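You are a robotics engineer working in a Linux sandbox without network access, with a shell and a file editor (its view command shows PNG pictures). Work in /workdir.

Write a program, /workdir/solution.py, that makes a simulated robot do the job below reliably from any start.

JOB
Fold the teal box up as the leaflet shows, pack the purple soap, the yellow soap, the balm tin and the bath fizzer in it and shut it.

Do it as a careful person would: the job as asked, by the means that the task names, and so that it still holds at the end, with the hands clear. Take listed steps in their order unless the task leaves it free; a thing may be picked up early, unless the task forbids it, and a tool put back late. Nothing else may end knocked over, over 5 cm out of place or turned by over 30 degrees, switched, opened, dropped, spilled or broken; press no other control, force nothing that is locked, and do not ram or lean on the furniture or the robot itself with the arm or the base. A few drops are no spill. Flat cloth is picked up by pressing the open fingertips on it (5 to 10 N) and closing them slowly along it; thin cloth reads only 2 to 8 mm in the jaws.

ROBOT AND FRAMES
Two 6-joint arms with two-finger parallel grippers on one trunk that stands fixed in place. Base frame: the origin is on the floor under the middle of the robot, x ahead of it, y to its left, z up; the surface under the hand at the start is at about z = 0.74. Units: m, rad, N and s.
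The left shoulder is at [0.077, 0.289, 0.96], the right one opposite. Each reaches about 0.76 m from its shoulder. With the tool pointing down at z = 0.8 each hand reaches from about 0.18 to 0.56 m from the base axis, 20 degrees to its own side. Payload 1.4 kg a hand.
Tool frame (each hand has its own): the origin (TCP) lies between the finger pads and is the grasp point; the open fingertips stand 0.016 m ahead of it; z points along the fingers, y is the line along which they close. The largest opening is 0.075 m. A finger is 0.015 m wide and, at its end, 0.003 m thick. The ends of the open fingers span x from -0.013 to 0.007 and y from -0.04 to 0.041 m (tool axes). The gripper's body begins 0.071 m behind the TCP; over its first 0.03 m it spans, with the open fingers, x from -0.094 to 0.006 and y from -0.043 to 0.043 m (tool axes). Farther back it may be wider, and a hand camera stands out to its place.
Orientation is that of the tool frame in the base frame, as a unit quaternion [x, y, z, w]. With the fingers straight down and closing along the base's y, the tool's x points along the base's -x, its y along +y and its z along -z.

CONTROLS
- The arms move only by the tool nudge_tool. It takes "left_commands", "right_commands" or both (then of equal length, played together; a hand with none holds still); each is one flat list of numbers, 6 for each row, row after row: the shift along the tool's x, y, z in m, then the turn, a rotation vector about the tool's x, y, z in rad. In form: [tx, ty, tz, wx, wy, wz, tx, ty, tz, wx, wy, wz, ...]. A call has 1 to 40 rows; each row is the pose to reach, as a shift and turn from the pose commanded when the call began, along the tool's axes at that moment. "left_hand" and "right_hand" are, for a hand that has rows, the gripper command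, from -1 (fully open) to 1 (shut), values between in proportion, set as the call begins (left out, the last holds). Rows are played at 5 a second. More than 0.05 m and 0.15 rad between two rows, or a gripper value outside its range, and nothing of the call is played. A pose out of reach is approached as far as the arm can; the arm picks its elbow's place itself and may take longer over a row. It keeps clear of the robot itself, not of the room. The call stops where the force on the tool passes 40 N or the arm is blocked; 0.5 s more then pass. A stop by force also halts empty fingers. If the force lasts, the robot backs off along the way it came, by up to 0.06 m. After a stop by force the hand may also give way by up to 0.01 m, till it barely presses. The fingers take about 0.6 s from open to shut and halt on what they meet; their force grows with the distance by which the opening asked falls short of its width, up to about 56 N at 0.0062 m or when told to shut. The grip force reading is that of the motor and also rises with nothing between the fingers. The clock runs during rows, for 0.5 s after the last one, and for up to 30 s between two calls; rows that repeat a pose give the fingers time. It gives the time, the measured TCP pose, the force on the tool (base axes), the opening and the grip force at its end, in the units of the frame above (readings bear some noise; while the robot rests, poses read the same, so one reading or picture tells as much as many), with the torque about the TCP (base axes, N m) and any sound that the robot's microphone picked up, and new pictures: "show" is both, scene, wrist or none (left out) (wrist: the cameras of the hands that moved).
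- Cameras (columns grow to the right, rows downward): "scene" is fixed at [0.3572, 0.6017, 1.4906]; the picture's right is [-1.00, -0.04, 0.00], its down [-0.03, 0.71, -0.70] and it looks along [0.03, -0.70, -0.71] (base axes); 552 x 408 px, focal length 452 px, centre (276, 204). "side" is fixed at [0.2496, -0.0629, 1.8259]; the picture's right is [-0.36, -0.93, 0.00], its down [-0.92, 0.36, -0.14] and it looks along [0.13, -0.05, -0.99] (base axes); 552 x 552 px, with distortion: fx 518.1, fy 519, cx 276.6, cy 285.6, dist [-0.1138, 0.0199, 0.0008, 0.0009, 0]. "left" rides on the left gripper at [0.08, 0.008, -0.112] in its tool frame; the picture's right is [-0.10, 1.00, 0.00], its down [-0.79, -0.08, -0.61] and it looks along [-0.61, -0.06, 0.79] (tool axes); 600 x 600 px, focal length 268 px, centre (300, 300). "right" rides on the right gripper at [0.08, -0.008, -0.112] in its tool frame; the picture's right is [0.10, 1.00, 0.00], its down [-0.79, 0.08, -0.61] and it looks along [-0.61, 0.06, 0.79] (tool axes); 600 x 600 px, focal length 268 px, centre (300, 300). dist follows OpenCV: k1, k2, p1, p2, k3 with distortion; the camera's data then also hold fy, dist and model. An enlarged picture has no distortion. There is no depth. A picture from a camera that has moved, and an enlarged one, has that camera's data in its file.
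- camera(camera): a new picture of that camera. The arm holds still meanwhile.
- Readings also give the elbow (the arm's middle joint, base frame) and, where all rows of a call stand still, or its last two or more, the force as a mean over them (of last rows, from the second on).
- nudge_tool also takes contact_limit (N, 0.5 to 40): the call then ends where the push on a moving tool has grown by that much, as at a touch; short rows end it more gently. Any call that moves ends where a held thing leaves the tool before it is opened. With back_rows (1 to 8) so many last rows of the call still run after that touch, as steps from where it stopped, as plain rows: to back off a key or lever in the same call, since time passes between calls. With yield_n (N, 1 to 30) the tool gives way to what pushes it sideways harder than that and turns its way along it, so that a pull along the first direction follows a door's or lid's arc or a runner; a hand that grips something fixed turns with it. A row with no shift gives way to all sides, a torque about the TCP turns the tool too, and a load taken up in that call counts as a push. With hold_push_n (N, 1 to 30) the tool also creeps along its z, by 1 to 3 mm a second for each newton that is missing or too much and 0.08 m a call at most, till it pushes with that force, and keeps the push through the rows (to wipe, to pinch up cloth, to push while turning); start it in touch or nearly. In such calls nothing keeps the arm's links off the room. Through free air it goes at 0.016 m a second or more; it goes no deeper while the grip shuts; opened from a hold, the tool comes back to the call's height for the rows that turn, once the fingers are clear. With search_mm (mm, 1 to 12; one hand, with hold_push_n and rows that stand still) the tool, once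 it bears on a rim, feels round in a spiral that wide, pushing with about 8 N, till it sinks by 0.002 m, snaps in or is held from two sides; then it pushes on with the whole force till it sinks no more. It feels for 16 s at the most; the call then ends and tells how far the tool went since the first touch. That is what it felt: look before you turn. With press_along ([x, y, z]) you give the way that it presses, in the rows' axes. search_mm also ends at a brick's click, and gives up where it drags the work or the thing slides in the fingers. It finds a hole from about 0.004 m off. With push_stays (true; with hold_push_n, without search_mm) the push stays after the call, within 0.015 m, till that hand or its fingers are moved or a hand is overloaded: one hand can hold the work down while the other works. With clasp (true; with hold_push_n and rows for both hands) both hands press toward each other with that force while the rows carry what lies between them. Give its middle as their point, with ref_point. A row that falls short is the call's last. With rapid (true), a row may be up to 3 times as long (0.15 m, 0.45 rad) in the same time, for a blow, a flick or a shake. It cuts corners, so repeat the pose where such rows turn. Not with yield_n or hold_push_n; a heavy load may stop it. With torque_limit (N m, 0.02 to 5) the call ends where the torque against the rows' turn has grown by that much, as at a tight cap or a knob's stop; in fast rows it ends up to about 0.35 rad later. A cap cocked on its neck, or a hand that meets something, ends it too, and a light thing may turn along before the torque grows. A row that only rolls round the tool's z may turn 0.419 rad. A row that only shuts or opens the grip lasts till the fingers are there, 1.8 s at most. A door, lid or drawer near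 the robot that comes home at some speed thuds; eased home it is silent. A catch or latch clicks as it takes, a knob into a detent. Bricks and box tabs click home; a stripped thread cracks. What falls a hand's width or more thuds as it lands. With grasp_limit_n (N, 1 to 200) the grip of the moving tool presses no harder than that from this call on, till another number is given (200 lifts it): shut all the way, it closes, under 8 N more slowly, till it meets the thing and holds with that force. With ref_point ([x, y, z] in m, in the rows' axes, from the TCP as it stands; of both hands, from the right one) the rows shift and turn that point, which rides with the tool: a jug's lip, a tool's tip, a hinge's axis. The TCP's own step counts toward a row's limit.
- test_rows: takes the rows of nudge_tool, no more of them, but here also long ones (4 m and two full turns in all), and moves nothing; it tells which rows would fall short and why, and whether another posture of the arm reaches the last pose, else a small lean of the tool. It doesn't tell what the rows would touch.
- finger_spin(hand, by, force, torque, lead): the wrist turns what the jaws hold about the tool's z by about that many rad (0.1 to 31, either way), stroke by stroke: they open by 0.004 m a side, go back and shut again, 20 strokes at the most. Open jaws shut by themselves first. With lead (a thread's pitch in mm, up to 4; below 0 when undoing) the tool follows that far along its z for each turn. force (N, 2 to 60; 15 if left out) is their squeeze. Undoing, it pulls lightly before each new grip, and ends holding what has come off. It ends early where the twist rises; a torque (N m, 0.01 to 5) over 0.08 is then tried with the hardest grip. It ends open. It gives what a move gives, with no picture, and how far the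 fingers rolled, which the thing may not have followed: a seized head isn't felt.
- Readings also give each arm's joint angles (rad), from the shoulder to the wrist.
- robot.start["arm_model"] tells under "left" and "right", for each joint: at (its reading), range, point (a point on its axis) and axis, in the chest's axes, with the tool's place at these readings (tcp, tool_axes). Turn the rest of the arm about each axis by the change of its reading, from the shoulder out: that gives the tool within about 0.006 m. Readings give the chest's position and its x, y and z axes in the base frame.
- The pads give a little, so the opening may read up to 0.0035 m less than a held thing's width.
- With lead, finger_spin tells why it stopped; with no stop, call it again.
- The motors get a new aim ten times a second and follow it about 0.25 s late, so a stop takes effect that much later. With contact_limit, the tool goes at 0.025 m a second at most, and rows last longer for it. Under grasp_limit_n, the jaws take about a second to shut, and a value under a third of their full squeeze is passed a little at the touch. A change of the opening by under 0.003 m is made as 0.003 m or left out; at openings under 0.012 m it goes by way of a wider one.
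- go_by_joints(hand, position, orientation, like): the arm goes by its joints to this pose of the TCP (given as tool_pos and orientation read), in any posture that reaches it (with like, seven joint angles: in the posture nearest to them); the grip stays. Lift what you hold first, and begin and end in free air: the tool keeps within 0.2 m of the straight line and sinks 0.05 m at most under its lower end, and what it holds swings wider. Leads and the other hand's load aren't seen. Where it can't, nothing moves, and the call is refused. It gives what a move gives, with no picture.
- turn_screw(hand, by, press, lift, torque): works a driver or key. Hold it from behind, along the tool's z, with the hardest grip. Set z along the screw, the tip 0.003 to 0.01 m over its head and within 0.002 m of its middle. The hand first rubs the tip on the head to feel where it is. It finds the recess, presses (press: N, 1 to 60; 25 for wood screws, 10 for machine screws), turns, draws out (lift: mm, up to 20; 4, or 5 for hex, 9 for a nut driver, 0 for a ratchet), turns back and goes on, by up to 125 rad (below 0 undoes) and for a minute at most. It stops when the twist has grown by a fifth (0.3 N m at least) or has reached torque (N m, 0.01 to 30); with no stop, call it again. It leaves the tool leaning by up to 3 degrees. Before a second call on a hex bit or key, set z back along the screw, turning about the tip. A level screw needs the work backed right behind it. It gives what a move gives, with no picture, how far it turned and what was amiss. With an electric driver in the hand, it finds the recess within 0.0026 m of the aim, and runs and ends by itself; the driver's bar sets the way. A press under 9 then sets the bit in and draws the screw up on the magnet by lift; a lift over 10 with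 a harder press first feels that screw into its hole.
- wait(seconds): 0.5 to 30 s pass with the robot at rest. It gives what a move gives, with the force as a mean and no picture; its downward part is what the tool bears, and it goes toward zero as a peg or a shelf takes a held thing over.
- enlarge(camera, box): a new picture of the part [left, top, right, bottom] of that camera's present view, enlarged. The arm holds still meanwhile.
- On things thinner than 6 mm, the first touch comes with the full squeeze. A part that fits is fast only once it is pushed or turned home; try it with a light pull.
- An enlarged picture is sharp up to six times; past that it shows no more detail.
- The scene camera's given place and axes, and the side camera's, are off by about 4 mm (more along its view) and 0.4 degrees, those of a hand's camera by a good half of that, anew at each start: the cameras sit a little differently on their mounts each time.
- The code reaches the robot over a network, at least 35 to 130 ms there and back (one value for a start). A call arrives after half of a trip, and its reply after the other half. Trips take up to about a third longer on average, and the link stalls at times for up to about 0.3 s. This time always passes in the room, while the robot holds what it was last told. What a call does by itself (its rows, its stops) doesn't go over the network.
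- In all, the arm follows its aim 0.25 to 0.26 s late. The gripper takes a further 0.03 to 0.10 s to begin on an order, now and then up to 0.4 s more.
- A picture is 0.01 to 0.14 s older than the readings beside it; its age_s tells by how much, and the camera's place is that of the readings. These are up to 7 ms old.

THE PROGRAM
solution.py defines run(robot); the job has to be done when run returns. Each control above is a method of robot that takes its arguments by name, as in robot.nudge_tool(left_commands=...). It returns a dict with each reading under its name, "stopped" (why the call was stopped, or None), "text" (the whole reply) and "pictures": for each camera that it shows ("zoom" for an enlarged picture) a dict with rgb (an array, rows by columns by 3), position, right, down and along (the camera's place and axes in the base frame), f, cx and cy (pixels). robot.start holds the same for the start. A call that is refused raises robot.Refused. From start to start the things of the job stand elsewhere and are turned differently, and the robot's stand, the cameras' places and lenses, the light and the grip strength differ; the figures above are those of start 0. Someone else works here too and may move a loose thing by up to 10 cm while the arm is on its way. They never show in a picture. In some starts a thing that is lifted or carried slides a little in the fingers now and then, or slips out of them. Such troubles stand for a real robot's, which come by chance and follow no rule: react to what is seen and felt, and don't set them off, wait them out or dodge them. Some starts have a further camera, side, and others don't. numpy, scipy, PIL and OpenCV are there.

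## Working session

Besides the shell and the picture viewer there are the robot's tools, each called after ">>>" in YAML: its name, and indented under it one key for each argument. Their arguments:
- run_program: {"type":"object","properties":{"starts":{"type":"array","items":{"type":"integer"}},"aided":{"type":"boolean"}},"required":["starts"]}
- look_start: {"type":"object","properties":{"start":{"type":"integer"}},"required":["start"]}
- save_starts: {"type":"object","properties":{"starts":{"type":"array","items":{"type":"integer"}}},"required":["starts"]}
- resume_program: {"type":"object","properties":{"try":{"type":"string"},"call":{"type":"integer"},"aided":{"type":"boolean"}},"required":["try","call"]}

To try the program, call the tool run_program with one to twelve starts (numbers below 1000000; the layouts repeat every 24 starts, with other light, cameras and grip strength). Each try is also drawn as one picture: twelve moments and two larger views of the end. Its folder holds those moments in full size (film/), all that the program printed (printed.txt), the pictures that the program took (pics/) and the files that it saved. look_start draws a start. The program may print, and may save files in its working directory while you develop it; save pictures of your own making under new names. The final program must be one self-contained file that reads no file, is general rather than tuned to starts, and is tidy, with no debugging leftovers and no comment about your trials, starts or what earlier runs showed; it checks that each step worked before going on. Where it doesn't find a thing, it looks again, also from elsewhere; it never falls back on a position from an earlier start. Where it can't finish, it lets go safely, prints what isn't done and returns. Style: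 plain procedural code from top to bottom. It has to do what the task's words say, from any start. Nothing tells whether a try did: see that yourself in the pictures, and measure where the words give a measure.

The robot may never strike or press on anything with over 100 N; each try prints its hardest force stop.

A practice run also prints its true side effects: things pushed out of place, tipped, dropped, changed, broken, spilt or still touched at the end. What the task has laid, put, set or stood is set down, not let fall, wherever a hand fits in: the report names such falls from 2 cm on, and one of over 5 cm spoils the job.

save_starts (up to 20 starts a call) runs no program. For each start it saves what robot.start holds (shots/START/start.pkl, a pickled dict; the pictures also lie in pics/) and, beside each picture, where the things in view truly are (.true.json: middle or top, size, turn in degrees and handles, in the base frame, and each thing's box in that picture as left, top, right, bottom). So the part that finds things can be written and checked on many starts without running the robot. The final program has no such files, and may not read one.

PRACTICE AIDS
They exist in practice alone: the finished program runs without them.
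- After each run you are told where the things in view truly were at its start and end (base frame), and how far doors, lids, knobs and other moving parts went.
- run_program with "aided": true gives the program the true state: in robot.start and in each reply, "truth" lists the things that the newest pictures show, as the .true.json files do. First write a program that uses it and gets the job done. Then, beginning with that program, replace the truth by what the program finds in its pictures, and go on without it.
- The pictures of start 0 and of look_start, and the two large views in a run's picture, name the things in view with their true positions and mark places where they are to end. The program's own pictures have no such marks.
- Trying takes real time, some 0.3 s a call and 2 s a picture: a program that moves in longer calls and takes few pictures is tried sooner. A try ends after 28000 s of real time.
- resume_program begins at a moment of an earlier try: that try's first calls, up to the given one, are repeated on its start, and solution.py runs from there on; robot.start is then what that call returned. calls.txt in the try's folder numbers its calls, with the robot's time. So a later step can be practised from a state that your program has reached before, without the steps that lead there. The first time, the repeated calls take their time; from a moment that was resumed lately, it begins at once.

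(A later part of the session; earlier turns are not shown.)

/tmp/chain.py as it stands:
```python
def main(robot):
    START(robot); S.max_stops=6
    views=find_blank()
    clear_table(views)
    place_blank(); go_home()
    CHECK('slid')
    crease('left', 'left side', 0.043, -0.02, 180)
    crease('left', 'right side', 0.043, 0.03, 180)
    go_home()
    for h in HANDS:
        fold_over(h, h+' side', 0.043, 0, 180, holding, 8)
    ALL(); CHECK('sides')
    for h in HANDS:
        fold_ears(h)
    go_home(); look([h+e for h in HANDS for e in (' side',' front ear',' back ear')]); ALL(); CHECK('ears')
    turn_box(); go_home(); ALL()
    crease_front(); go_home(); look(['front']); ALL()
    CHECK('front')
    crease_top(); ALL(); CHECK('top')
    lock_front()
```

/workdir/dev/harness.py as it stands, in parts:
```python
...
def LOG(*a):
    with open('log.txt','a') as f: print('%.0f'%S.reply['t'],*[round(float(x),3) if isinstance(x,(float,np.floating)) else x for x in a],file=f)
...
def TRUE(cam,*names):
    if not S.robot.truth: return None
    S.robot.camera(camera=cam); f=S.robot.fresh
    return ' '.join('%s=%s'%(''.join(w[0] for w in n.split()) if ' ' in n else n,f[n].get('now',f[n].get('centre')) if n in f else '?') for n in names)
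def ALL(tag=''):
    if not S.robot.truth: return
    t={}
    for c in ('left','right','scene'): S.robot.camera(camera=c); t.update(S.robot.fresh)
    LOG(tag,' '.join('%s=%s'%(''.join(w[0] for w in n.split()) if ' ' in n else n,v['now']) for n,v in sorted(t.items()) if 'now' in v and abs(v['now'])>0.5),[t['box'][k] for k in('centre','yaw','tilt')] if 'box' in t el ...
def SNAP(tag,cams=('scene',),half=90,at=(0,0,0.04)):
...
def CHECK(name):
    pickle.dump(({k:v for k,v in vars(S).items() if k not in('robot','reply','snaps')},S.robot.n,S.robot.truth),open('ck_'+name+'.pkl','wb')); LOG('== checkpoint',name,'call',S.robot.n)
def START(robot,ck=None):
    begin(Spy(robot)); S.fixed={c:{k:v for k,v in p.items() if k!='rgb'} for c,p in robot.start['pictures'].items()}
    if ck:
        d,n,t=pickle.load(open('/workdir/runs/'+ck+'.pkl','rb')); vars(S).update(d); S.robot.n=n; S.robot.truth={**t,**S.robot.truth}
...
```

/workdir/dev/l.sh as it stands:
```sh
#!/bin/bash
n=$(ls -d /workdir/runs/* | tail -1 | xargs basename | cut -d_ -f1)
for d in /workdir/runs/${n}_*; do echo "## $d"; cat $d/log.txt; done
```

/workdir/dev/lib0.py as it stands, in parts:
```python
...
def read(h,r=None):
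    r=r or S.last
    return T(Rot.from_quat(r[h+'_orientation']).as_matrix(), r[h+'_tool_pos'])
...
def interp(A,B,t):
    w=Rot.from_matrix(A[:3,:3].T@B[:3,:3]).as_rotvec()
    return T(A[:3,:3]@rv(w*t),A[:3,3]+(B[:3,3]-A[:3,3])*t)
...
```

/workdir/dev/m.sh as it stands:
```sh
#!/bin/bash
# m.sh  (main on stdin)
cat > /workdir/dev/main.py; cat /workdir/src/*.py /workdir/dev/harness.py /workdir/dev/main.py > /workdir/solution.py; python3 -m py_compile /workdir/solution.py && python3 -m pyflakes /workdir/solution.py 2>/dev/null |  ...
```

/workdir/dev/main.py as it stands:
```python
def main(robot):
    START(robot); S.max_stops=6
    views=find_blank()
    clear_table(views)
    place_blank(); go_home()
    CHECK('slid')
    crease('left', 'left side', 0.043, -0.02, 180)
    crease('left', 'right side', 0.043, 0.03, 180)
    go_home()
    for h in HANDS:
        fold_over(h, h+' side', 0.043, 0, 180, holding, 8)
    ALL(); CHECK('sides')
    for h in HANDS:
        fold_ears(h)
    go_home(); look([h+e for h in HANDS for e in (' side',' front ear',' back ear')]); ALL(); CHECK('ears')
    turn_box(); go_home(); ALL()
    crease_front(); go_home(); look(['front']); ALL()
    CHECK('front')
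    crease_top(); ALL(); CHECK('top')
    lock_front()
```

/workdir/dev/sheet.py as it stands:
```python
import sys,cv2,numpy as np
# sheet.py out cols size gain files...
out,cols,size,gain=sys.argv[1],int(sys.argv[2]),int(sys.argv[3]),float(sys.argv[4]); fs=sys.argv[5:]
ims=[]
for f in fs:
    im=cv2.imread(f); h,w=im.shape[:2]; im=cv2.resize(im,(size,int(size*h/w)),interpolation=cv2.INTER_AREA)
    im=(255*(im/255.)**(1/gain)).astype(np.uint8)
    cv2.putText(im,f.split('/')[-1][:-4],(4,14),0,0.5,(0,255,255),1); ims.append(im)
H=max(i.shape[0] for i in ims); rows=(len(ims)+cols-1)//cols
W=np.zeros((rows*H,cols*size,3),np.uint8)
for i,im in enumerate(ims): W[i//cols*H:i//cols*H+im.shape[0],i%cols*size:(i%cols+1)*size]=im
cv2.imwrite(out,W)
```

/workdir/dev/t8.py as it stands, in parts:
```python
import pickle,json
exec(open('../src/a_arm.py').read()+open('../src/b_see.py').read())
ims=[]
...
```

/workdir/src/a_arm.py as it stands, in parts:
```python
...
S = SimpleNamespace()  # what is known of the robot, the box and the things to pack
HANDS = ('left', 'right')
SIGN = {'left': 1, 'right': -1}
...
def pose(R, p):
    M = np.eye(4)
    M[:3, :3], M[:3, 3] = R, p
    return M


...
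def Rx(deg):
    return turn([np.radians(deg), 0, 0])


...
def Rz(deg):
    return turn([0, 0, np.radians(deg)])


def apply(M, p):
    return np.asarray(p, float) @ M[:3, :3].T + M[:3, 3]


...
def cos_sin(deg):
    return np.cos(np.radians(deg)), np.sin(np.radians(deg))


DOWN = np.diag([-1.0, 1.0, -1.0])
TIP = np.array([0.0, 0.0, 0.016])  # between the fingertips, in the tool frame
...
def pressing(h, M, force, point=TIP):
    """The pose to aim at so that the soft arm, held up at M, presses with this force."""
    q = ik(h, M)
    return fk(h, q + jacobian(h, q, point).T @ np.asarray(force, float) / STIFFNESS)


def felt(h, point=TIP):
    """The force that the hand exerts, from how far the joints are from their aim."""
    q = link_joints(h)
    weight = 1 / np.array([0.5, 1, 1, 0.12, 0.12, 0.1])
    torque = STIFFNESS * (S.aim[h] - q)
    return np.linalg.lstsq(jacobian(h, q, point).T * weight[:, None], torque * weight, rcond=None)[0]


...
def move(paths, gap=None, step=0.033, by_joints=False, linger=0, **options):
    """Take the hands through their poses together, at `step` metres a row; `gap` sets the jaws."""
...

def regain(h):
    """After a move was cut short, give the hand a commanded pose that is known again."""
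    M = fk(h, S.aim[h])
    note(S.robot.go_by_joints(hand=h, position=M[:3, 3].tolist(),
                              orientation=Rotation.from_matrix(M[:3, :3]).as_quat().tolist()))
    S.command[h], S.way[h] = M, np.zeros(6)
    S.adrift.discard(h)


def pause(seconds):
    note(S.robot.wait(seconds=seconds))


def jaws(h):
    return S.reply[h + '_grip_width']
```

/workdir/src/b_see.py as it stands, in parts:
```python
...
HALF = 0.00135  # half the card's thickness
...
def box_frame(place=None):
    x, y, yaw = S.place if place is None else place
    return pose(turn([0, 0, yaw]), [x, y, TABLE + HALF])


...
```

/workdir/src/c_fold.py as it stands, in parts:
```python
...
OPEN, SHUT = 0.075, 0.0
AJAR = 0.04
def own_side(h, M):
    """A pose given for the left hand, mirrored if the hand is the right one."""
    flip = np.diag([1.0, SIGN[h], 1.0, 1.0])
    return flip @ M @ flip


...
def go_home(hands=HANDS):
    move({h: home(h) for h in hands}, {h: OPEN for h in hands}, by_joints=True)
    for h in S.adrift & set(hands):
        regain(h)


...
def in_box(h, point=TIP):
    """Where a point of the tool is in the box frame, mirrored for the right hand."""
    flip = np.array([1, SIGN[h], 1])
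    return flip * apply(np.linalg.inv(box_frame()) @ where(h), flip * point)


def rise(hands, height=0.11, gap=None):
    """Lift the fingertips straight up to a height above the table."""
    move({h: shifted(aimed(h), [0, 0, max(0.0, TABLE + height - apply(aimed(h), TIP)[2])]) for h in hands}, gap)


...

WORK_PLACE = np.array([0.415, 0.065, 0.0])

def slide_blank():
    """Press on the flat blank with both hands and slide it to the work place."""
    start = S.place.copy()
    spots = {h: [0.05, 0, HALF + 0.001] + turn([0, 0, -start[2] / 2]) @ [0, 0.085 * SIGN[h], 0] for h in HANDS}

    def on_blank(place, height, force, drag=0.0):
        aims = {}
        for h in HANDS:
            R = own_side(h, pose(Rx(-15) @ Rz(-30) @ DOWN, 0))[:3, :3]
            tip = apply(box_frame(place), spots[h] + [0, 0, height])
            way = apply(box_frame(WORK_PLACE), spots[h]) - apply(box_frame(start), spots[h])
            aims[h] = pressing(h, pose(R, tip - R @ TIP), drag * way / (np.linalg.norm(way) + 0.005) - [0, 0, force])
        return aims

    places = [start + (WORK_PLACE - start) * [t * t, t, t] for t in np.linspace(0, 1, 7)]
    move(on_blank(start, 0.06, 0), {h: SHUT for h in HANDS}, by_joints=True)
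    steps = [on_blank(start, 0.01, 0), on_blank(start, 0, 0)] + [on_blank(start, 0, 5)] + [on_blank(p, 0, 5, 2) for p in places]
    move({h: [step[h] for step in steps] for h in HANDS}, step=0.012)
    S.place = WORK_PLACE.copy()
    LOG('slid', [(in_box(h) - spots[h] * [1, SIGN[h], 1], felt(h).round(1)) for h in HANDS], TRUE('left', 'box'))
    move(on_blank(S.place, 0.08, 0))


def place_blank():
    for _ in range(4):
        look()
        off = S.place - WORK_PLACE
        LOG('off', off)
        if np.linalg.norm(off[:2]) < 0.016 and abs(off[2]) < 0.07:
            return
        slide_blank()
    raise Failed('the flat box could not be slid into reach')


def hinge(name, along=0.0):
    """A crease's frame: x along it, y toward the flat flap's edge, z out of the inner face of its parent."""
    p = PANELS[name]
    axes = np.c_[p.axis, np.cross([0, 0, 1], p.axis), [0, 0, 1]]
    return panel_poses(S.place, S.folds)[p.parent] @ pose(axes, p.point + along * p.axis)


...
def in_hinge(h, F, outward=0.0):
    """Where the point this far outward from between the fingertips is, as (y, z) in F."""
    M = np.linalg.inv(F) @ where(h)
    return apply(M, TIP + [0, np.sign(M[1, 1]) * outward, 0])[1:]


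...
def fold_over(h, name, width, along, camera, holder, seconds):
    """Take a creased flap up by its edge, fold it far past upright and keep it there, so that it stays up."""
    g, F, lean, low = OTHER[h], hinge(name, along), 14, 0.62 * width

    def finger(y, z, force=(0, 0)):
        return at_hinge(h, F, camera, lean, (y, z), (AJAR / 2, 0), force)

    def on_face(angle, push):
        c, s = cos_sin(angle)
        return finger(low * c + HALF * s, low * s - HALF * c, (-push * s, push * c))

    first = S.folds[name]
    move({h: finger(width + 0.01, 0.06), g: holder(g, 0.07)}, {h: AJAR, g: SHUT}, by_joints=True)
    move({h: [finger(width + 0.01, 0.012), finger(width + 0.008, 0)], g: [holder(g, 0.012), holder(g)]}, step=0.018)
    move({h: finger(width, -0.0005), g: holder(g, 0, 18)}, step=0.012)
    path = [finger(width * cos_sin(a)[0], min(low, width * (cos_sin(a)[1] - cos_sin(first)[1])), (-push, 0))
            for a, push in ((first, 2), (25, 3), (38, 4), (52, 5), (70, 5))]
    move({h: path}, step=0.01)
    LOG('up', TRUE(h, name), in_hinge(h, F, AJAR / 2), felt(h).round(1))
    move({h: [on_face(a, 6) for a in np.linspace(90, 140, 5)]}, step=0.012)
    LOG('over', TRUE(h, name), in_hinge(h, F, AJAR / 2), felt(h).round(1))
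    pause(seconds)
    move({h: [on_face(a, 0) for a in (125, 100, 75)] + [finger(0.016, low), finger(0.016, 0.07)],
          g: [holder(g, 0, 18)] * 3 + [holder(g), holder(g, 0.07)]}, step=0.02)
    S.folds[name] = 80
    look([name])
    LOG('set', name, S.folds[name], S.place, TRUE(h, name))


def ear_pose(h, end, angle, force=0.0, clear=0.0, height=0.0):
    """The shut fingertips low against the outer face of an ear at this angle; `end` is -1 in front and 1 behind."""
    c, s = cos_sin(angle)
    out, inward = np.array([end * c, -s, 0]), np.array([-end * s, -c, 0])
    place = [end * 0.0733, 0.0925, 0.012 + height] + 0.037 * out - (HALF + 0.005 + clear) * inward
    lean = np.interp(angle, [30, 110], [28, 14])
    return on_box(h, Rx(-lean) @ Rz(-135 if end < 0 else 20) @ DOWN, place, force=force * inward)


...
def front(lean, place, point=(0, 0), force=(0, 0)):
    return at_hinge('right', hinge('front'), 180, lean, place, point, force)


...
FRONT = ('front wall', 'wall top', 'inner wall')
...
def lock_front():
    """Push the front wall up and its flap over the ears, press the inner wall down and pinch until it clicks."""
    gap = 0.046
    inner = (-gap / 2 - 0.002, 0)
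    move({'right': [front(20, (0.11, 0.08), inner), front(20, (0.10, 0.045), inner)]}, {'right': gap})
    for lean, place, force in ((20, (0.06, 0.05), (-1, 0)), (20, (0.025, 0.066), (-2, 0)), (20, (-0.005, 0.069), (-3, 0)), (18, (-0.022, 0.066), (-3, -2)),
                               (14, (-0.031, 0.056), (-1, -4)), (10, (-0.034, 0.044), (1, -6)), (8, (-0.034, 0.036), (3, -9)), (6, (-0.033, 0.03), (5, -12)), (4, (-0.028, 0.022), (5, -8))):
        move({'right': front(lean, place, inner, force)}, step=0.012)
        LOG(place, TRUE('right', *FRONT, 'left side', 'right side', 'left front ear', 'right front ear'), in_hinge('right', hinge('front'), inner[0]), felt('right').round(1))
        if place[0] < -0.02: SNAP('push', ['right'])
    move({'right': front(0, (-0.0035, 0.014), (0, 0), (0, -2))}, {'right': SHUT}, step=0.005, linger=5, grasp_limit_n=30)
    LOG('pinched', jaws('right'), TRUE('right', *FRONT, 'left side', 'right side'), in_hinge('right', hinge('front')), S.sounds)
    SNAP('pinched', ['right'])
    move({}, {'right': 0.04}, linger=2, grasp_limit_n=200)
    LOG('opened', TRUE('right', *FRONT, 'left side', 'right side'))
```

```bash
cd /workdir; python3 - <<'E'
s=open('src/a_arm.py').read()
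s=s.replace('''def regain(h):''','''def push_along(h, path, most, step=0.012):
    """Take a hand through its poses one by one, each time leading it by the resistance that it feels."""
    for M in path:
        force = felt(h)
        move({h: pressing(h, M, force * min(1, most / (np.linalg.norm(force) + 1e-6)))}, step=step)


def regain(h):''')
open('src/a_arm.py','w').write(s)
s=open('src/c_fold.py').read()
a=s.index("    def on_face(angle, push):"); b=s.index("    pause(seconds)")
s=s[:a]+'''    def on_edge(angle):
        c, s = cos_sin(angle)
        return finger(width * c, min(low, width * (s - 0.25)))

    def on_face(angle):
        c, s = cos_sin(angle)
        return finger(low * c + HALF * s, low * s - HALF * c)

    move({h: finger(width + 0.01, 0.06), g: holder(g, 0.07)}, {h: AJAR, g: SHUT}, by_joints=True)
    move({h: [finger(width + 0.01, 0.012), finger(width + 0.008, 0)], g: [holder(g, 0.012), holder(g)]}, step=0.018)
    move({h: finger(width, -0.0005), g: holder(g, 0, 18)}, step=0.012)
    move({h: [finger(width - 0.001, 0, (-2, 0)), finger(width - 0.005, 0.005, (-4, 0))]}, step=0.01)
    for M in [on_edge(a) for a in (40, 55, 70)] + [on_face(a) for a in (85, 102, 118, 132, 138)]:
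        push_along(h, [M], 11)
        LOG('up', TRUE(h, name), in_hinge(h, F, AJAR / 2), felt(h).round(1))
'''+s[b:]
s=s.replace("[on_face(a, 0) for a in","[on_face(a) for a in")
s=s.replace("Rz(-135 if end < 0 else 20)","Rz(np.interp(angle, [0, 60], [-122, -135]) if end < 0 else 20)")
a=s.index("    def on_blank(place"); b=s.index("def place_blank")
s=s[:a]+'''    def on_blank(place, height, force, drag=0):
        aims = {}
        for h in HANDS:
            R = own_side(h, pose(Rx(-15) @ Rz(-30) @ DOWN, 0))[:3, :3]
            tip = apply(box_frame(place), spots[h] + [0, 0, height])
            aims[h] = pressing(h, pose(R, tip - R @ TIP), drag * np.clip(felt(h), -4, 4) * [1, 1, 0] - [0, 0, force])
        return aims

    move(on_blank(start, 0.06, 0), {h: SHUT for h in HANDS}, by_joints=True)
    steps = [on_blank(start, 0.01, 0), on_blank(start, 0, 0), on_blank(start, 0, 5)]
    move({h: [step[h] for step in steps] for h in HANDS}, step=0.012)
    for t in (0.15, 0.35, 0.55, 0.78, 1, 1):
        move(on_blank(start + (WORK_PLACE - start) * [t * t, t, t], 0, 5, 1), step=0.012)
    S.place = WORK_PLACE.copy()
    LOG('slid', [(in_box(h) - spots[h] * [1, SIGN[h], 1], felt(h).round(1)) for h in HANDS], TRUE('left', 'box'))
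    steps = [on_blank(S.place, 0.002, 0), on_blank(S.place, 0.06, 0)]
    move({h: [step[h] for step in steps] for h in HANDS})


'''+s[b:]
s=s.replace("WORK_PLACE = np.array([0.415, 0.065, 0.0])","WORK_PLACE = np.array([0.41, 0.06, 0.0])")
s=s.replace("spots = {h: [0.05, 0,","spots = {h: [0.04, 0,")
s=s.replace("abs(off[2]) < 0.07","abs(off[2]) < 0.09")
open('src/c_fold.py','w').write(s)
E
dev/m.sh < /tmp/chain.py
```

```text
(no output)
```

>>> run_program:
  starts: [8,7]
  aided: true

```text
start 8: the program ran to its end; ended at 378 s after 251 calls; force stops 0; side effects: none; picture: runs/035_start8/film.png
truly, at the start (base frame, m): teal box middle [0.383, 0.05, 0.741], turned -90.0 degrees; purple soap middle [0.28, 0.381, 0.751], turned 131.0 degrees; teal box inside top [0.385, 0.05, 0.743], turned -90.0 degrees; yellow soap middle [0.314, -0.124, 0.751], turned 79.0 degrees; balm tin middle [0.337, 0.262, 0.75], turned 87.0 degrees; bath fizzer middle [0.252, -0.205, 0.752], turned 98.0 degrees; teal box right front ear middle [0.283, -0.063, 0.741], turned to -0.0 degrees (shut 90.0, open 0.0); teal box right side middle [0.383, -0.063, 0.741], turned to 0.0 degrees (shut 90.0, open 0.0); teal box left front ear middle [0.283, 0.163, 0.741], turned to -0.0 degrees (shut 90.0, open 0.0); teal box left side middle [0.383, 0.163, 0.741], turned to 0.0 degrees (shut 90.0, open 0.0); teal box front wall middle [0.285, 0.05, 0.741], turned to -0.0 degrees (shut 90.0, open 0.0); teal box wall top middle [0.26, 0.05, 0.741], turned to -0.0 degrees (shut 90.0, open 0.0); teal box inner wall middle [0.236, 0.05, 0.741], turned to 0.0 degrees (shut 90.0, open 0.0); teal box right back ear middle [0.481, -0.063, 0.741], turned to 0.0 degrees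 (shut 90.0, open 0.0); teal box left back ear middle [0.481, 0.163, 0.741], turned to 0.0 degrees (shut 90.0, open 0.0); teal box back wall middle [0.482, 0.05, 0.741], turned to -0.0 degrees (shut 90.0, open 0.0)
truly, at the end (base frame, m): teal box middle [0.329, 0.004, 0.742], turned -4.0 degrees; purple soap middle [0.298, 0.431, 0.751], turned 179.0 degrees; teal box inside top [0.329, 0.005, 0.743], turned -4.0 degrees; yellow soap middle [0.281, -0.407, 0.751], turned -2.0 degrees; balm tin middle [0.4, 0.434, 0.75], turned 124.0 degrees; bath fizzer middle [0.286, -0.31, 0.752], turned 50.0 degrees; teal box left back ear middle [0.261, 0.084, 0.768], turned to 85.4 degrees (shut 90.0, open 0.0); teal box left front ear middle [0.252, -0.068, 0.769], turned to 81.6 degrees (shut 90.0, open 0.0); teal box front wall middle [0.321, -0.094, 0.742], turned to 0.2 degrees (shut 90.0, open 0.0); teal box wall top middle [0.319, -0.119, 0.742], turned to -0.0 degrees (shut 90.0, open 0.0); teal box left side middle [0.232, 0.011, 0.762], turned to 75.0 degrees (shut 90.0, open 0.0); teal box inner wall middle [0.317, -0.144, 0.742], turned to -0.0 degrees (shut 90.0, open 0.0); teal box right front ear middle [0.395, -0.075, 0.77], turned to 89.1 degrees (shut 90.0, open 0.0); teal box back wall middle [0.336, 0.102, 0.742], turned to -0.0 degrees (shut 90.0, open 0.0); teal box right side middle [0.426, -0.004, 0.762], turned to 72.2 degrees (shut 90.0, open 0.0); teal box left lid wing middle [0.241, 0.205, 0.742], turned to 0.5 degrees (shut 90.0, open 0.0)
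truly, parts that move: teal box right front ear turns from 90 (shut) to 0 (open) degrees: -0 at the start, -0 to 154 on the way, 89.1 at the end; teal box right side turns from 90 (shut) to 0 (open) degrees: 0 at the start, -0.2 to 128.9 on the way, 72.2 at the end; teal box left front ear turns from 90 (shut) to 0 (open) degrees: -0 at the start, -0.7 to 141.6 on the way, 81.6 at the end; teal box left side turns from 90 (shut) to 0 (open) degrees: 0 at the start, 0 to 134.5 on the way, 75 at the end; teal box front wall turns from 90 (shut) to 0 (open) degrees: -0 at the start, -0 to 0.8 on the way, 0.2 at the end; teal box wall top turns from 90 (shut) to 0 (open) degrees: -0 at the start, -0 to -0 on the way, -0 at the end; teal box inner wall turns from 90 (shut) to 0 (open) degrees: 0 at the start, 0 to 0 on the way, -0 at the end; teal box right back ear turns from 90 (shut) to 0 (open) degrees: 0 at the start, 0 to 148.9 on the way, 86.1 at the end

start 7: the program ran to its end; ended at 435 s after 332 calls; force stops 0; side effects: gift box is still touched; gift box inner is still touched; picture: runs/035_start7/film.png
truly, at the start (base frame, m): teal box middle [0.338, -0.02, 0.741], turned -121.0 degrees; purple soap middle [0.295, 0.186, 0.751], turned -87.0 degrees; teal box inside top [0.339, -0.021, 0.743], turned -121.0 degrees; yellow soap middle [0.467, -0.314, 0.751], turned 113.0 degrees; balm tin middle [0.441, 0.221, 0.75], turned -100.0 degrees; bath fizzer middle [0.371, -0.275, 0.752], turned 64.0 degrees; teal box wall top middle [0.232, 0.043, 0.741], turned to -0.0 degrees (shut 90.0, open 0.0); teal box front wall middle [0.253, 0.031, 0.741], turned to -0.0 degrees (shut 90.0, open 0.0); teal box inner wall middle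 [0.211, 0.056, 0.741], turned to 0.0 degrees (shut 90.0, open 0.0); teal box left front ear middle [0.31, 0.128, 0.741], turned to -0.0 degrees (shut 90.0, open 0.0); teal box left side middle [0.396, 0.077, 0.741], turned to 0.0 degrees (shut 90.0, open 0.0); teal box right front ear middle [0.193, -0.065, 0.741], turned to -0.0 degrees (shut 90.0, open 0.0); teal box right side middle [0.279, -0.117, 0.741], turned to 0.0 degrees (shut 90.0, open 0.0); teal box right back ear middle [0.363, -0.167, 0.741], turned to 0.0 degrees (shut 90.0, open 0.0); teal box back wall middle [0.422, -0.071, 0.741], turned to -0.0 degrees (shut 90.0, open 0.0); teal box left back ear middle [0.479, 0.026, 0.741], turned to 0.0 degrees (shut 90.0, open 0.0)
truly, at the end (base frame, m): teal box middle [0.335, 0.007, 0.741], turned -3.0 degrees; purple soap middle [0.387, 0.441, 0.751], turned 1.0 degrees; teal box inside top [0.335, 0.008, 0.743], turned -3.0 degrees; yellow soap middle [0.293, -0.411, 0.751], turned -179.0 degrees; balm tin middle [0.287, 0.442, 0.75], turned -47.0 degrees; bath fizzer middle [0.297, -0.313, 0.752], turned 56.0 degrees; teal box inner wall middle [0.332, -0.053, 0.771], turned to 80.8 degrees (shut 90.0, open 0.0); teal box front wall middle [0.331, -0.071, 0.763], turned to 87.2 degrees (shut 90.0, open 0.0); teal box wall top middle [0.331, -0.069, 0.786], turned to 62.7 degrees (shut 90.0, open 0.0); teal box back wall middle [0.339, 0.105, 0.741], turned to 0.0 degrees (shut 90.0, open 0.0); teal box right front ear middle [0.397, -0.07, 0.765], turned to 89.2 degrees (shut 90.0, open 0.0); teal box left back ear middle [0.27, 0.085, 0.764], turned to 85.6 degrees (shut 90.0, open 0.0); teal box left front ear middle [0.265, -0.064, 0.765],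 turned to 89.2 degrees (shut 90.0, open 0.0); teal box right back ear middle [0.407, 0.078, 0.764], turned to 87.5 degrees (shut 90.0, open 0.0); teal box left side middle [0.242, 0.011, 0.763], turned to 86.2 degrees (shut 90.0, open 0.0); teal box right side middle [0.427, 0.002, 0.763], turned to 86.2 degrees (shut 90.0, open 0.0)
truly, parts that move: teal box wall top turns from 90 (shut) to 0 (open) degrees: -0 at the start, -0 to 72.2 on the way, 62.7 at the end; teal box front wall turns from 90 (shut) to 0 (open) degrees: -0 at the start, -0 to 93.8 on the way, 87.2 at the end; teal box inner wall turns from 90 (shut) to 0 (open) degrees: 0 at the start, 0 to 98.8 on the way, 80.8 at the end; teal box left front ear turns from 90 (shut) to 0 (open) degrees: -0 at the start, -0.8 to 147.6 on the way, 89.2 at the end; teal box left side turns from 90 (shut) to 0 (open) degrees: 0 at the start, 0 to 134.6 on the way, 86.2 at the end; teal box right front ear turns from 90 (shut) to 0 (open) degrees: -0 at the start, -0 to 148.5 on the way, 89.2 at the end; teal box right side turns from 90 (shut) to 0 (open) degrees: 0 at the start, 0 to 131.7 on the way, 86.2 at the end; teal box right back ear turns from 90 (shut) to 0 (open) degrees: 0 at the start, 0 to 151.1 on the way, 87.5 at the end
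```

```bash
cd /workdir; dev/l.sh | grep -v "gripped .* \[\|down " | cut -c1-170
```

```text
## /workdir/runs/035_start7
104 off [-0.073  -0.0801 -0.5522]
116 slid [(array([-0.0084,  0.0029, -0.0011]), array([ 2.9,  1.4, -5.6])), (array([ 0.0025, -0.0022,  0.0009]), array([ 2.2,  1.4, -4.9]))] box=[0.389, 0.052, 0.741]
117 off [-0.0212 -0.0082 -0.2173]
127 slid [(array([-0.004 ,  0.0041, -0.0009]), array([ 0. ,  0.6, -5.5])), (array([0.0001, 0.0008, 0.0007]), array([ 3.1,  1.1, -5.2]))] box=[0.404, 0.061, 0.741]
128 off [-0.0059  0.0008 -0.0679]
131 == checkpoint slid call 93
143 shut left side 0.044 [ 0.0017 -0.0011] [ -0.2   0.1 -18.9]
149 rolled 0.039 [-0.0009  0.0011] [  0.1  -6.1 -22.5] ls=35.4
154 creased 13.312 ls=10.9
168 shut right side 0.044 [0.0006 0.0015] [  0.3   0.8 -19.8]
174 rolled 0.039 [-0.0031 -0.0026] [  0.2   7.8 -21.8] rs=35.9
180 creased 15.75 rs=11.6
190 up ls=28.6 [0.0359 0.0116] [ 0.2 -4.3  0.7]
192 up ls=44.5 [0.0288 0.0215] [ 0.2 -4.9  1.3]
193 up ls=65.1 [0.0169 0.0301] [ 0.7 -5.8 -0.3]
194 up ls=86.8 [0.0027 0.0307] [ 0.9 -5.9 -1.6]
195 up ls=106.7 [-0.0081  0.0297] [ 1.1 -5.4 -1.9]
196 up ls=119.4 [-0.0149  0.0275] [ 1.4 -5.1 -2.4]
197 up ls=132.7 [-0.0207  0.0234] [ 1.6 -4.6 -2.7]
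198 up ls=134.5 [-0.0213  0.0223] [ 1.7 -4.4 -3.7]
210 set left side 79.137 [ 0.4055  0.0648 -0.1118] ls=79.6
217 up rs=25.9 [0.0323 0.0137] [-0.7  2.6  1.5]
218 up rs=36.7 [0.0278 0.021 ] [-1.4  2.6  2.3]
220 up rs=49.1 [0.0208 0.0282] [-1.9  3.7  0.9]
221 up rs=62.0 [0.0126 0.0316] [-1.3  6.3 -2. ]
222 up rs=86.0 [-0.004   0.0279] [-0.8  6.2 -1.8]
223 up rs=109.1 [-0.0146  0.0269] [ 0.1  5.9 -2. ]
224 up rs=128.0 [-0.0216  0.0236] [ 0.8  5.1 -1.8]
225 up rs=131.6 [-0.0241  0.0228] [ 1.8  4.7 -2.4]
237 set right side 82.78 [ 0.4051  0.0683 -0.1078] rs=77.7
237  lbe=-0.8 lfe=-0.8 ls=79.6 rs=77.7 [[0.41, 0.068, 0.742], -96.0, 0]
237 == checkpoint sides call 173
247 (25, 2.5) lbe=43.9 ls=79.6 [-0.6 -1.1  0.8]
249 (55, 1) lbe=66.2 ls=79.7 [-1.5  0.3  0.7]
251 (100, 1) lbe=124.3 ls=82.4 [-1.6  0.6  0.4]
252 (130, 1) lbe=148.1 ls=75.6 [-0.3  0.4  0. ]
259 set left back ear lbe=85.7 ls=73.2
268 (25, 2.5) lfe=31.5 ls=81.7 [-0.2  0.2  2.3]
269 (55, 1) lfe=45.2 ls=82.9 [ 0.2 -0.4  0.9]
271 (100, 1) lfe=98.8 ls=86.5 [ 1.1 -0.3 -0.3]
272 (145, 1) lfe=147.4 ls=73.4 [0.8 0.1 0.1]
280 set left front ear lfe=85.3 ls=73.3
295 (25, 2.5) rbe=47.5 rs=79.6 [-0.1  1.2 -0.2]
296 (55, 1) rbe=67.1 rs=79.5 [-0.8  0.3 -0. ]
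299 (100, 1) rbe=129.9 rs=82.7 [-0.8 -0.1 -0. ]
300 (130, 1) rbe=151.1 rs=72.8 [-0.3 -0.6  0.3]
307 set right back ear rbe=87.6 rs=71.2
316 (25, 2.5) rfe=37.3 rs=81.6 [0.1 1.  0.2]
317 (55, 1) rfe=43.4 rs=83.8 [ 0.8  0.2 -0.1]
319 (100, 1) rfe=106.9 rs=86.3 [0.8 0.1 0.2]
321 (145, 1) rfe=148.5 rs=73.2 [ 0.7 -0.6 -0.2]
328 set right front ear rfe=85.9 rs=73.2
335  lbe=85.7 lfe=85.3 ls=73.3 rbe=87.6 rfe=85.9 rs=73.2 [[0.41, 0.068, 0.742], -96.0, 0]
335 == checkpoint ears call 237
343 gripped 0.003
343 !!LIMIT right joint 3 8.7 call 241 turn_box
350 !!LIMIT right joint 3 8.7 call 242 let_go
352 !!LIMIT right joint 4 12.3 call 243 rise
353 !!LIMIT right joint 4 10.3 call 246 go_home
358  lbe=85.6 lfe=85.2 rbe=87.5 rfe=85.8 [[0.335, 0.009, 0.742], -3.0, 0]
373 10 fw=9.4 wt=0.1 [-1.  -0.6  2.8] [  0.4   0.2 -18.6]
374 20 fw=19.9 wt=0.2 [-0.7 -1.5  2.8] [  0.4   0.2 -18.6]
375 28 fw=27.7 wt=0.2 [-0.5 -2.5  2. ] [  0.4   0.2 -18.6]
376 36 fw=34.3 wt=0.2 [-0.7 -3.2  2.3] [  0.4   0.2 -18.6]
386 front 11.88 [0.3341 0.0055 1.5098] fw=11.5
391  fw=11.5 lbe=85.6 lfe=84.7 rbe=87.5 rfe=85.3 [[0.335, 0.007, 0.742], -3.0, 0]
391 == checkpoint front call 276
398 under fw=11.5 wt=0.2 iw=0.0 [0.0796 0.0021]
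400 lifted fw=43.4 wt=7.0 iw=5.3 [0.035  0.0338]
404 22 fw=50.0 wt=10.9 iw=7.6 [0.0285 0.0369] [-0.1  0.1 -1.3]
406 10 fw=48.2 wt=21.5 iw=10.9 [0.0301 0.0364] [-0.3 -1.5 -2.3]
408 0 fw=43.5 wt=36.5 iw=11.2 [0.0326 0.035 ] [-0.3 -2.2 -1.7]
409 -10 fw=43.6 wt=46.3 iw=11.2 [0.0314 0.0358] [-0.3 -1.4 -1. ]
414 free fw=25.1 wt=21.2 iw=1.4
414  fw=25.1 iw=1.4 lbe=85.6 lfe=84.7 ls=78.1 rbe=87.5 rfe=85.3 rs=75.1 wt=21.2 [[0.335, 0.007, 0.741], -3.0, 0]
414 == checkpoint top call 302
417 (0.06, 0.05) fw=27.9 wt=28.7 iw=3.9 ls=78.1 rs=75.1 lfe=84.7 rfe=85.3 [0.0624 0.0492] [-0.1  1.8 -1.3]
419 (0.025, 0.066) fw=53.9 wt=34.4 iw=5.3 ls=78.1 rs=75.1 lfe=84.7 rfe=85.3 [0.0243 0.0678] [-0.   2.1 -0.7]
420 (-0.005, 0.069) fw=81.9 wt=33.1 iw=5.4 ls=77.9 rs=75.1 lfe=87.4 rfe=87.0 [-0.0103  0.0725] [-0.2  1.6 -0. ]
421 (-0.022, 0.066) fw=92.9 wt=36.9 iw=6.3 ls=77.8 rs=76.0 lfe=103.1 rfe=101.2 [-0.0262  0.0678] [-0.1  1.6 -2.1]
423 (-0.031, 0.056) fw=93.8 wt=50.2 iw=11.0 ls=77.6 rs=77.3 lfe=108.0 rfe=108.4 [-0.0326  0.059 ] [ 0.3  1.  -5.9]
425 (-0.034, 0.044) fw=93.5 wt=59.3 iw=14.6 ls=80.2 rs=80.2 lfe=112.5 rfe=112.7 [-0.0344  0.0524] [  0.5  -0.4 -11.3]
426 (-0.034, 0.036) fw=93.1 wt=60.6 iw=20.4 ls=81.8 rs=81.8 lfe=113.5 rfe=113.7 [-0.0345  0.0488] [  0.8  -2.2 -17.1]
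428 (-0.033, 0.03) fw=91.6 wt=71.1 iw=24.3 ls=87.9 rs=87.9 lfe=113.7 rfe=114.0 [-0.0324  0.0417] [  0.7  -4.7 -19.8]
429 (-0.028, 0.022) fw=91.6 wt=72.1 iw=24.3 ls=88.5 rs=88.5 lfe=113.8 rfe=114.1 [-0.0322  0.0412] [  1.   -4.6 -19.1]
433 pinched 0.013 fw=90.3 wt=71.3 iw=97.5 ls=87.8 rs=87.8 [-0.0065  0.0332] []
435 opened fw=87.2 wt=62.7 iw=80.8 ls=86.2 rs=86.2
## /workdir/runs/035_start8
56 !!FAILED park ('balm tin',) the balm tin is not between the fingers
123 off [-0.0265 -0.0062  0.0254]
133 slid [(array([ 0.0018,  0.0049, -0.0018]), array([ 2.9, -1.1, -4.7])), (array([-0.0019,  0.0009,  0.0005]), array([ 2.1,  0.7, -5. ]))] box=[0.407, 0.056, 0.741]
135 off [-0.0033 -0.001  -0.0107]
137 == checkpoint slid call 89
151 shut left side 0.047 [-0.0008 -0.0036] [  0.5  -0.1 -17.9]
158 rolled 0.039 [-0.0019 -0.0018] [  1.1  -6.3 -22.3] ls=35.3
164 creased 13.146 ls=11.2
180 shut right side 0.046 [ 0.0006 -0.0012] [  0.6  -0.  -19.6]
186 rolled 0.039 [-0.0061 -0.0052] [ -0.2   6.9 -21.9] rs=34.6
192 creased 15.177 rs=10.9
203 up ls=31.7 [0.0346 0.013 ] [-0.2 -4.2  1. ]
204 up ls=47.8 [0.027  0.0228] [-0.7 -4.4  1.8]
206 up ls=69.5 [0.014  0.0309] [-0.4 -4.8  0.2]
207 up ls=82.8 [0.0044 0.0319] [-0.3 -5.5 -2. ]
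208 up ls=105.1 [-0.0085  0.0301] [-0.  -5.1 -2.5]
209 up ls=120.0 [-0.016   0.0269] [ 0.1 -4.4 -2.3]
210 up ls=131.0 [-0.0213  0.0235] [ 0.1 -3.6 -2.3]
211 up ls=134.5 [-0.0227  0.0219] [ 0.2 -3.1 -2.7]
223 set left side 78.823 [ 0.4047  0.0684 -0.0156] ls=79.5
230 up rs=25.0 [0.032  0.0122] [-0.4  2.4  2. ]
232 up rs=37.2 [0.0283 0.023 ] [-0.4  3.   1.9]
233 up rs=48.2 [0.022  0.0299] [-0.2  5.  -0.4]
234 up rs=59.6 [0.0148 0.0326] [ 0.2  7.7 -3.6]
235 up rs=99.9 [-0.0107  0.029 ] [ 0.7  7.2 -2.7]
236 up rs=123.3 [-0.0212  0.0251] [ 1.3  5.8 -1.3]
237 up rs=127.7 [-0.0232  0.0245] [ 1.5  5.  -1.5]
238 up rs=128.9 [-0.0239  0.0237] [ 2.   4.9 -2.4]
250 set right side 80.729 [ 0.4041  0.0708 -0.0092] rs=76.1
250  lbe=-0.6 lfe=-0.7 ls=79.5 rs=76.1 [[0.409, 0.067, 0.742], -92.0, 0]
250 == checkpoint sides call 173
260 (25, 2.5) lbe=45.4 ls=83.4 [-0.9 -1.   0.4]
262 (55, 1) lbe=67.2 ls=81.0 [-0.8 -0.   0.5]
264 (100, 1) lbe=123.5 ls=83.6 [-1.1  0.4  0.5]
265 (130, 1) lbe=147.6 ls=76.8 [-0.3  0.6  0.6]
272 set left back ear lbe=85.5 ls=73.7
281 (25, 2.5) lfe=37.6 ls=80.0 [0.1 0.  1.4]
282 (55, 1) lfe=45.0 ls=82.2 [ 0.1 -0.3  1.3]
285 (100, 1) lfe=100.6 ls=85.7 [ 0.6 -0.1  0.7]
286 (145, 1) lfe=141.6 ls=75.0 [0.8 0.3 0. ]
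293 set left front ear lfe=81.7 ls=75.0
309 (25, 2.5) rbe=46.0 rs=78.1 [-0.4  1.4 -0.3]
310 (55, 1) rbe=64.1 rs=78.7 [-1.   0.3 -0. ]
312 (100, 1) rbe=128.1 rs=81.1 [-1.1 -0.2  0.4]
313 (130, 1) rbe=148.9 rs=72.8 [-0.3 -0.5  0.6]
320 set right back ear rbe=86.2 rs=70.7
329 (25, 2.5) rfe=36.7 rs=79.8 [0.2 0.8 0.5]
331 (55, 1) rfe=42.2 rs=82.1 [ 0.5  0.4 -0.3]
333 (100, 1) rfe=108.6 rs=86.8 [ 1.1  0.2 -0.2]
334 (145, 1) rfe=153.9 rs=72.1 [ 0.7 -0.6  0.4]
341 set right front ear rfe=89.2 rs=72.1
349  lbe=85.4 lfe=81.7 ls=75.0 rbe=86.2 rfe=89.2 rs=72.1 [[0.409, 0.067, 0.742], -92.0, 0]
349 == checkpoint ears call 237
358 gripped 0.003
358 !!LIMIT right joint 4 8.9 call 241 turn_box
365 !!LIMIT right joint 4 8.9 call 242 let_go
366 !!LIMIT right joint 4 16.4 call 243 rise
367 !!LIMIT right joint 4 14.4 call 246 go_home
372  lbe=85.4 lfe=81.6 rbe=86.1 rfe=89.1 [[0.329, 0.004, 0.742], -4.0, 0]
374 !!STOP 251 None ["ed as far as the arm can: row 17 (row 17: the arm would meet the robot's body; short by 0.003 m and 0.035 rad)"]
378 ution.py", line 1203, in main
    crease_front(); go_home(); look(['front']); ALL()
    ~~~~~~~~~~~~^^
  File "solution.py", line 917, in crease_front
    grip_wall('left', 'left side', 0.04, 90, 14)
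    ~~~~~~~~~^^^^^^^^^^^^^^^^^^^^^^^^^^^^^^^^^^^
  File "solution.py", line 884, in grip_wall
    move({h: on_wall(h, name, along, camera, angle, 0.06)}, {h: 0.034}, by_joints=True)
    ~~~~^^^^^^^^^^^^^^^^^^^^^^^^^^^^^^^^^^^^^^^^^^^^^^^^^^^^^^^^^^^^^^^^^^^^^^^^^^^^^^^
  File "solution.py", line 217, in move
    play_rows({h: r + r[-1:] * linger for h, r in rows.items()}, gap, options)
    ~~~~~~~~~^^^^^^^^^^^^^^^^^^^^^^^^^^^^^^^^^^^^^^^^^^^^^^^^^^^^^^^^^^^^^^^^^
  File "solution.py", line 1186, in play_rows
    _play(rows, gap, options)
    ~~~~~^^^^^^^^^^^^^^^^^^^^
  File "solution.py", line 199, in play_rows
    raise Failed('a move was cut short')
<run_path>.Failed: a move was cut short
```

```bash
cd /workdir; ls runs/035_start7; python3 dev/sheet.py /tmp/s.png 4 380 1.0 runs/035_start7/snap*.png; tail -3 runs/035_start7/calls.txt
```

```text
calls.txt
ck_ears.pkl
ck_front.pkl
ck_sides.pkl
ck_slid.pkl
ck_top.pkl
film
film.png
log.txt
pics
printed.txt
snap01_lifted_ri.png
snap02_gripped_ri.png
snap03_rolled_ri.png
snap04_push_ri.png
snap05_push_ri.png
snap06_push_ri.png
snap07_push_ri.png
snap08_push_ri.png
snap09_push_ri.png
snap10_pinched_ri.png
solution.py
330 433.1 s camera
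331 434.6 s nudge_tool
332 434.7 s camera
```

View /tmp/s.png

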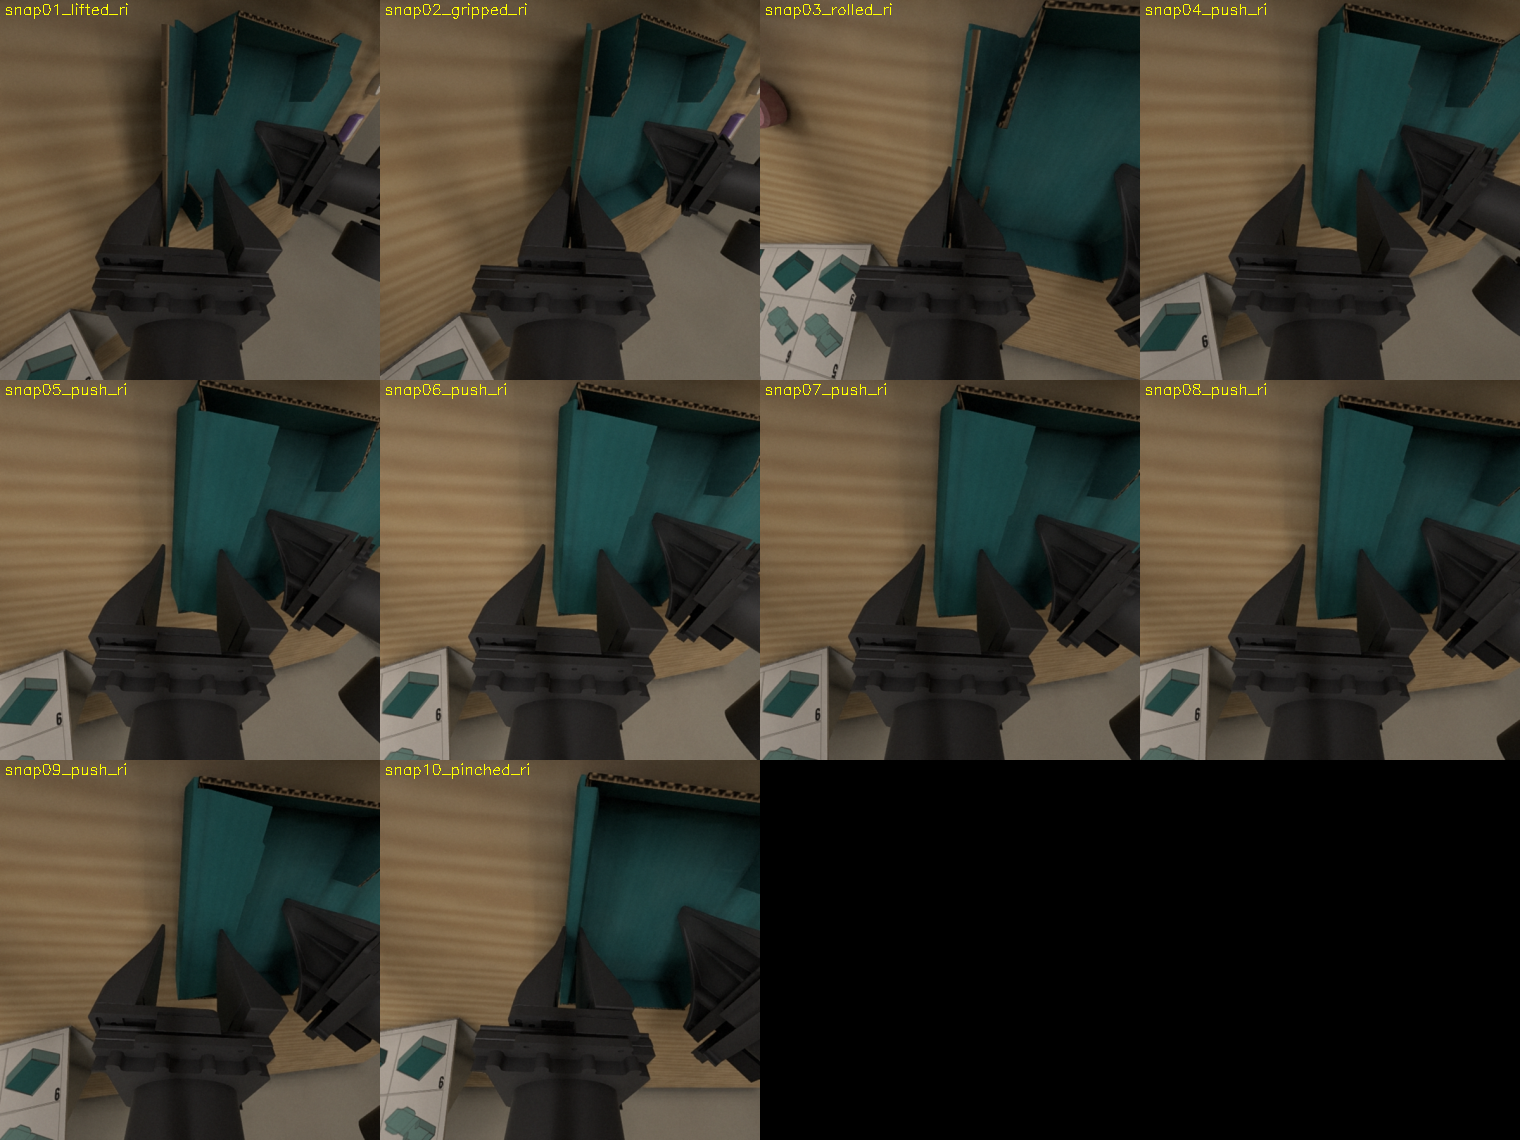

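```bash
cd /workdir; python3 - <<'E'
s=open('src/c_fold.py').read()
a=s.index("    move({'right': front(0, (-0.0035, 0.014), (0, 0), (0, -2))}")
s=s[:a]+'''    move({'right': front(0, (-0.0035, 0.026), (0, 0), (0, -4))}, {'right': SHUT}, step=0.005, linger=3, grasp_limit_n=25)
    LOG('pinched', jaws('right'), TRUE('right', *FRONT, 'left side', 'right side'), in_hinge('right', hinge('front')), S.sounds)
    move({}, {'right': 0.03}, linger=1, grasp_limit_n=200)
    move({'right': front(0, (-0.006, 0.010))}, step=0.012, linger=1)
    LOG('low', TRUE('right', *FRONT, 'left side', 'right side'), in_hinge('right', hinge('front')), felt('right').round(1))
    move({}, {'right': SHUT}, linger=4, grasp_limit_n=25)
    LOG('pinched', jaws('right'), TRUE('right', *FRONT, 'left side', 'right side'), in_hinge('right', hinge('front')), S.sounds)
    SNAP('pinched', ['right'])
    for n in (6, 14):
        move({'right': front(0, (-0.004, 0.010), (0, 0), (0, -n))}, step=0.012, linger=1)
        LOG('pressed', jaws('right'), TRUE('right', *FRONT, 'left side', 'right side'), in_hinge('right', hinge('front')), S.sounds)
    move({'right': front(0, (-0.004, 0.010))}, step=0.012, linger=1)
    move({}, {'right': 0.04}, linger=2, grasp_limit_n=200)
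    LOG('opened', TRUE('right', *FRONT, 'left side', 'right side'))
'''
open('src/c_fold.py','w').write(s)
E
dev/m.sh <<'E'
def main(robot):
    START(robot,'035_start7/ck_top'); S.max_stops=6
    lock_front()
    rise(HANDS); go_home(); ALL(); SNAP('end',['right','left'])
    CHECK('locked')
E
```

```text
(no output)
```

>>> resume_program:
  try: "035_start7"
  call: 302
  aided: true

```text
start 7: the program ran to its end; ended at 449 s after 47 calls; force stops 0; side effects: none; picture: runs/036_start7/film.png
truly, at the start (base frame, m): teal box middle [0.338, -0.02, 0.741], turned -121.0 degrees; purple soap middle [0.295, 0.186, 0.751], turned -87.0 degrees; teal box inside top [0.339, -0.021, 0.743], turned -121.0 degrees; yellow soap middle [0.467, -0.314, 0.751], turned 113.0 degrees; balm tin middle [0.441, 0.221, 0.75], turned -100.0 degrees; bath fizzer middle [0.371, -0.275, 0.752], turned 64.0 degrees; teal box wall top middle [0.232, 0.043, 0.741], turned to -0.0 degrees (shut 90.0, open 0.0); teal box front wall middle [0.253, 0.031, 0.741], turned to -0.0 degrees (shut 90.0, open 0.0); teal box inner wall middle [0.211, 0.056, 0.741], turned to 0.0 degrees (shut 90.0, open 0.0); teal box left front ear middle [0.31, 0.128, 0.741], turned to -0.0 degrees (shut 90.0, open 0.0); teal box left side middle [0.396, 0.077, 0.741], turned to 0.0 degrees (shut 90.0, open 0.0); teal box right front ear middle [0.193, -0.065, 0.741], turned to -0.0 degrees (shut 90.0, open 0.0); teal box right side middle [0.279, -0.117, 0.741], turned to 0.0 degrees (shut 90.0, open 0.0); teal box right back ear middle [0.363, -0.167, 0.741], turned to 0.0 degrees (shut 90.0, open 0.0); teal box back wall middle [0.422, -0.071, 0.741], turned to -0.0 degrees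 (shut 90.0, open 0.0); teal box left back ear middle [0.479, 0.026, 0.741], turned to 0.0 degrees (shut 90.0, open 0.0)
truly, at the end (base frame, m): teal box middle [0.333, 0.007, 0.742], turned -3.0 degrees; purple soap middle [0.387, 0.441, 0.751], turned 1.0 degrees; teal box inside top [0.333, 0.009, 0.743], turned -3.0 degrees; yellow soap middle [0.293, -0.411, 0.751], turned -179.0 degrees; balm tin middle [0.287, 0.442, 0.75], turned -47.0 degrees; bath fizzer middle [0.297, -0.313, 0.752], turned 56.0 degrees; teal box inner wall middle [0.328, -0.077, 0.795], turned to 32.9 degrees (shut 90.0, open 0.0); teal box wall top middle [0.328, -0.094, 0.779], turned to 55.8 degrees (shut 90.0, open 0.0); teal box left back ear middle [0.265, 0.086, 0.767], turned to 84.4 degrees (shut 90.0, open 0.0); teal box left front ear middle [0.26, -0.065, 0.767], turned to 85.4 degrees (shut 90.0, open 0.0); teal box front wall middle [0.328, -0.083, 0.759], turned to 52.6 degrees (shut 90.0, open 0.0); teal box back wall middle [0.337, 0.105, 0.742], turned to -0.0 degrees (shut 90.0, open 0.0); teal box right front ear middle [0.398, -0.071, 0.768], turned to 85.7 degrees (shut 90.0, open 0.0); teal box lid middle [0.342, 0.198, 0.742], turned to 0.0 degrees (shut 90.0, open 0.0); teal box right back ear middle [0.408, 0.078, 0.767], turned to 87.4 degrees (shut 90.0, open 0.0); teal box left lid wing middle [0.239, 0.206, 0.742], turned to 0.0 degrees (shut 90.0, open 0.0)
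truly, parts that move: teal box wall top turns from 90 (shut) to 0 (open) degrees: -0 at the start, -0 to 96.8 on the way, 55.8 at the end; teal box front wall turns from 90 (shut) to 0 (open) degrees: -0 at the start, -0 to 93.9 on the way, 52.6 at the end; teal box inner wall turns from 90 (shut) to 0 (open) degrees: 0 at the start, 0 to 59.6 on the way, 32.9 at the end; teal box left front ear turns from 90 (shut) to 0 (open) degrees: -0 at the start, -0.8 to 147.6 on the way, 85.4 at the end; teal box left side turns from 90 (shut) to 0 (open) degrees: 0 at the start, 0 to 134.6 on the way, 79.9 at the end; teal box right front ear turns from 90 (shut) to 0 (open) degrees: -0 at the start, -0 to 148.5 on the way, 85.7 at the end; teal box right side turns from 90 (shut) to 0 (open) degrees: 0 at the start, 0 to 131.7 on the way, 78.1 at the end; teal box right back ear turns from 90 (shut) to 0 (open) degrees: 0 at the start, 0 to 151.1 on the way, 87.4 at the end
```

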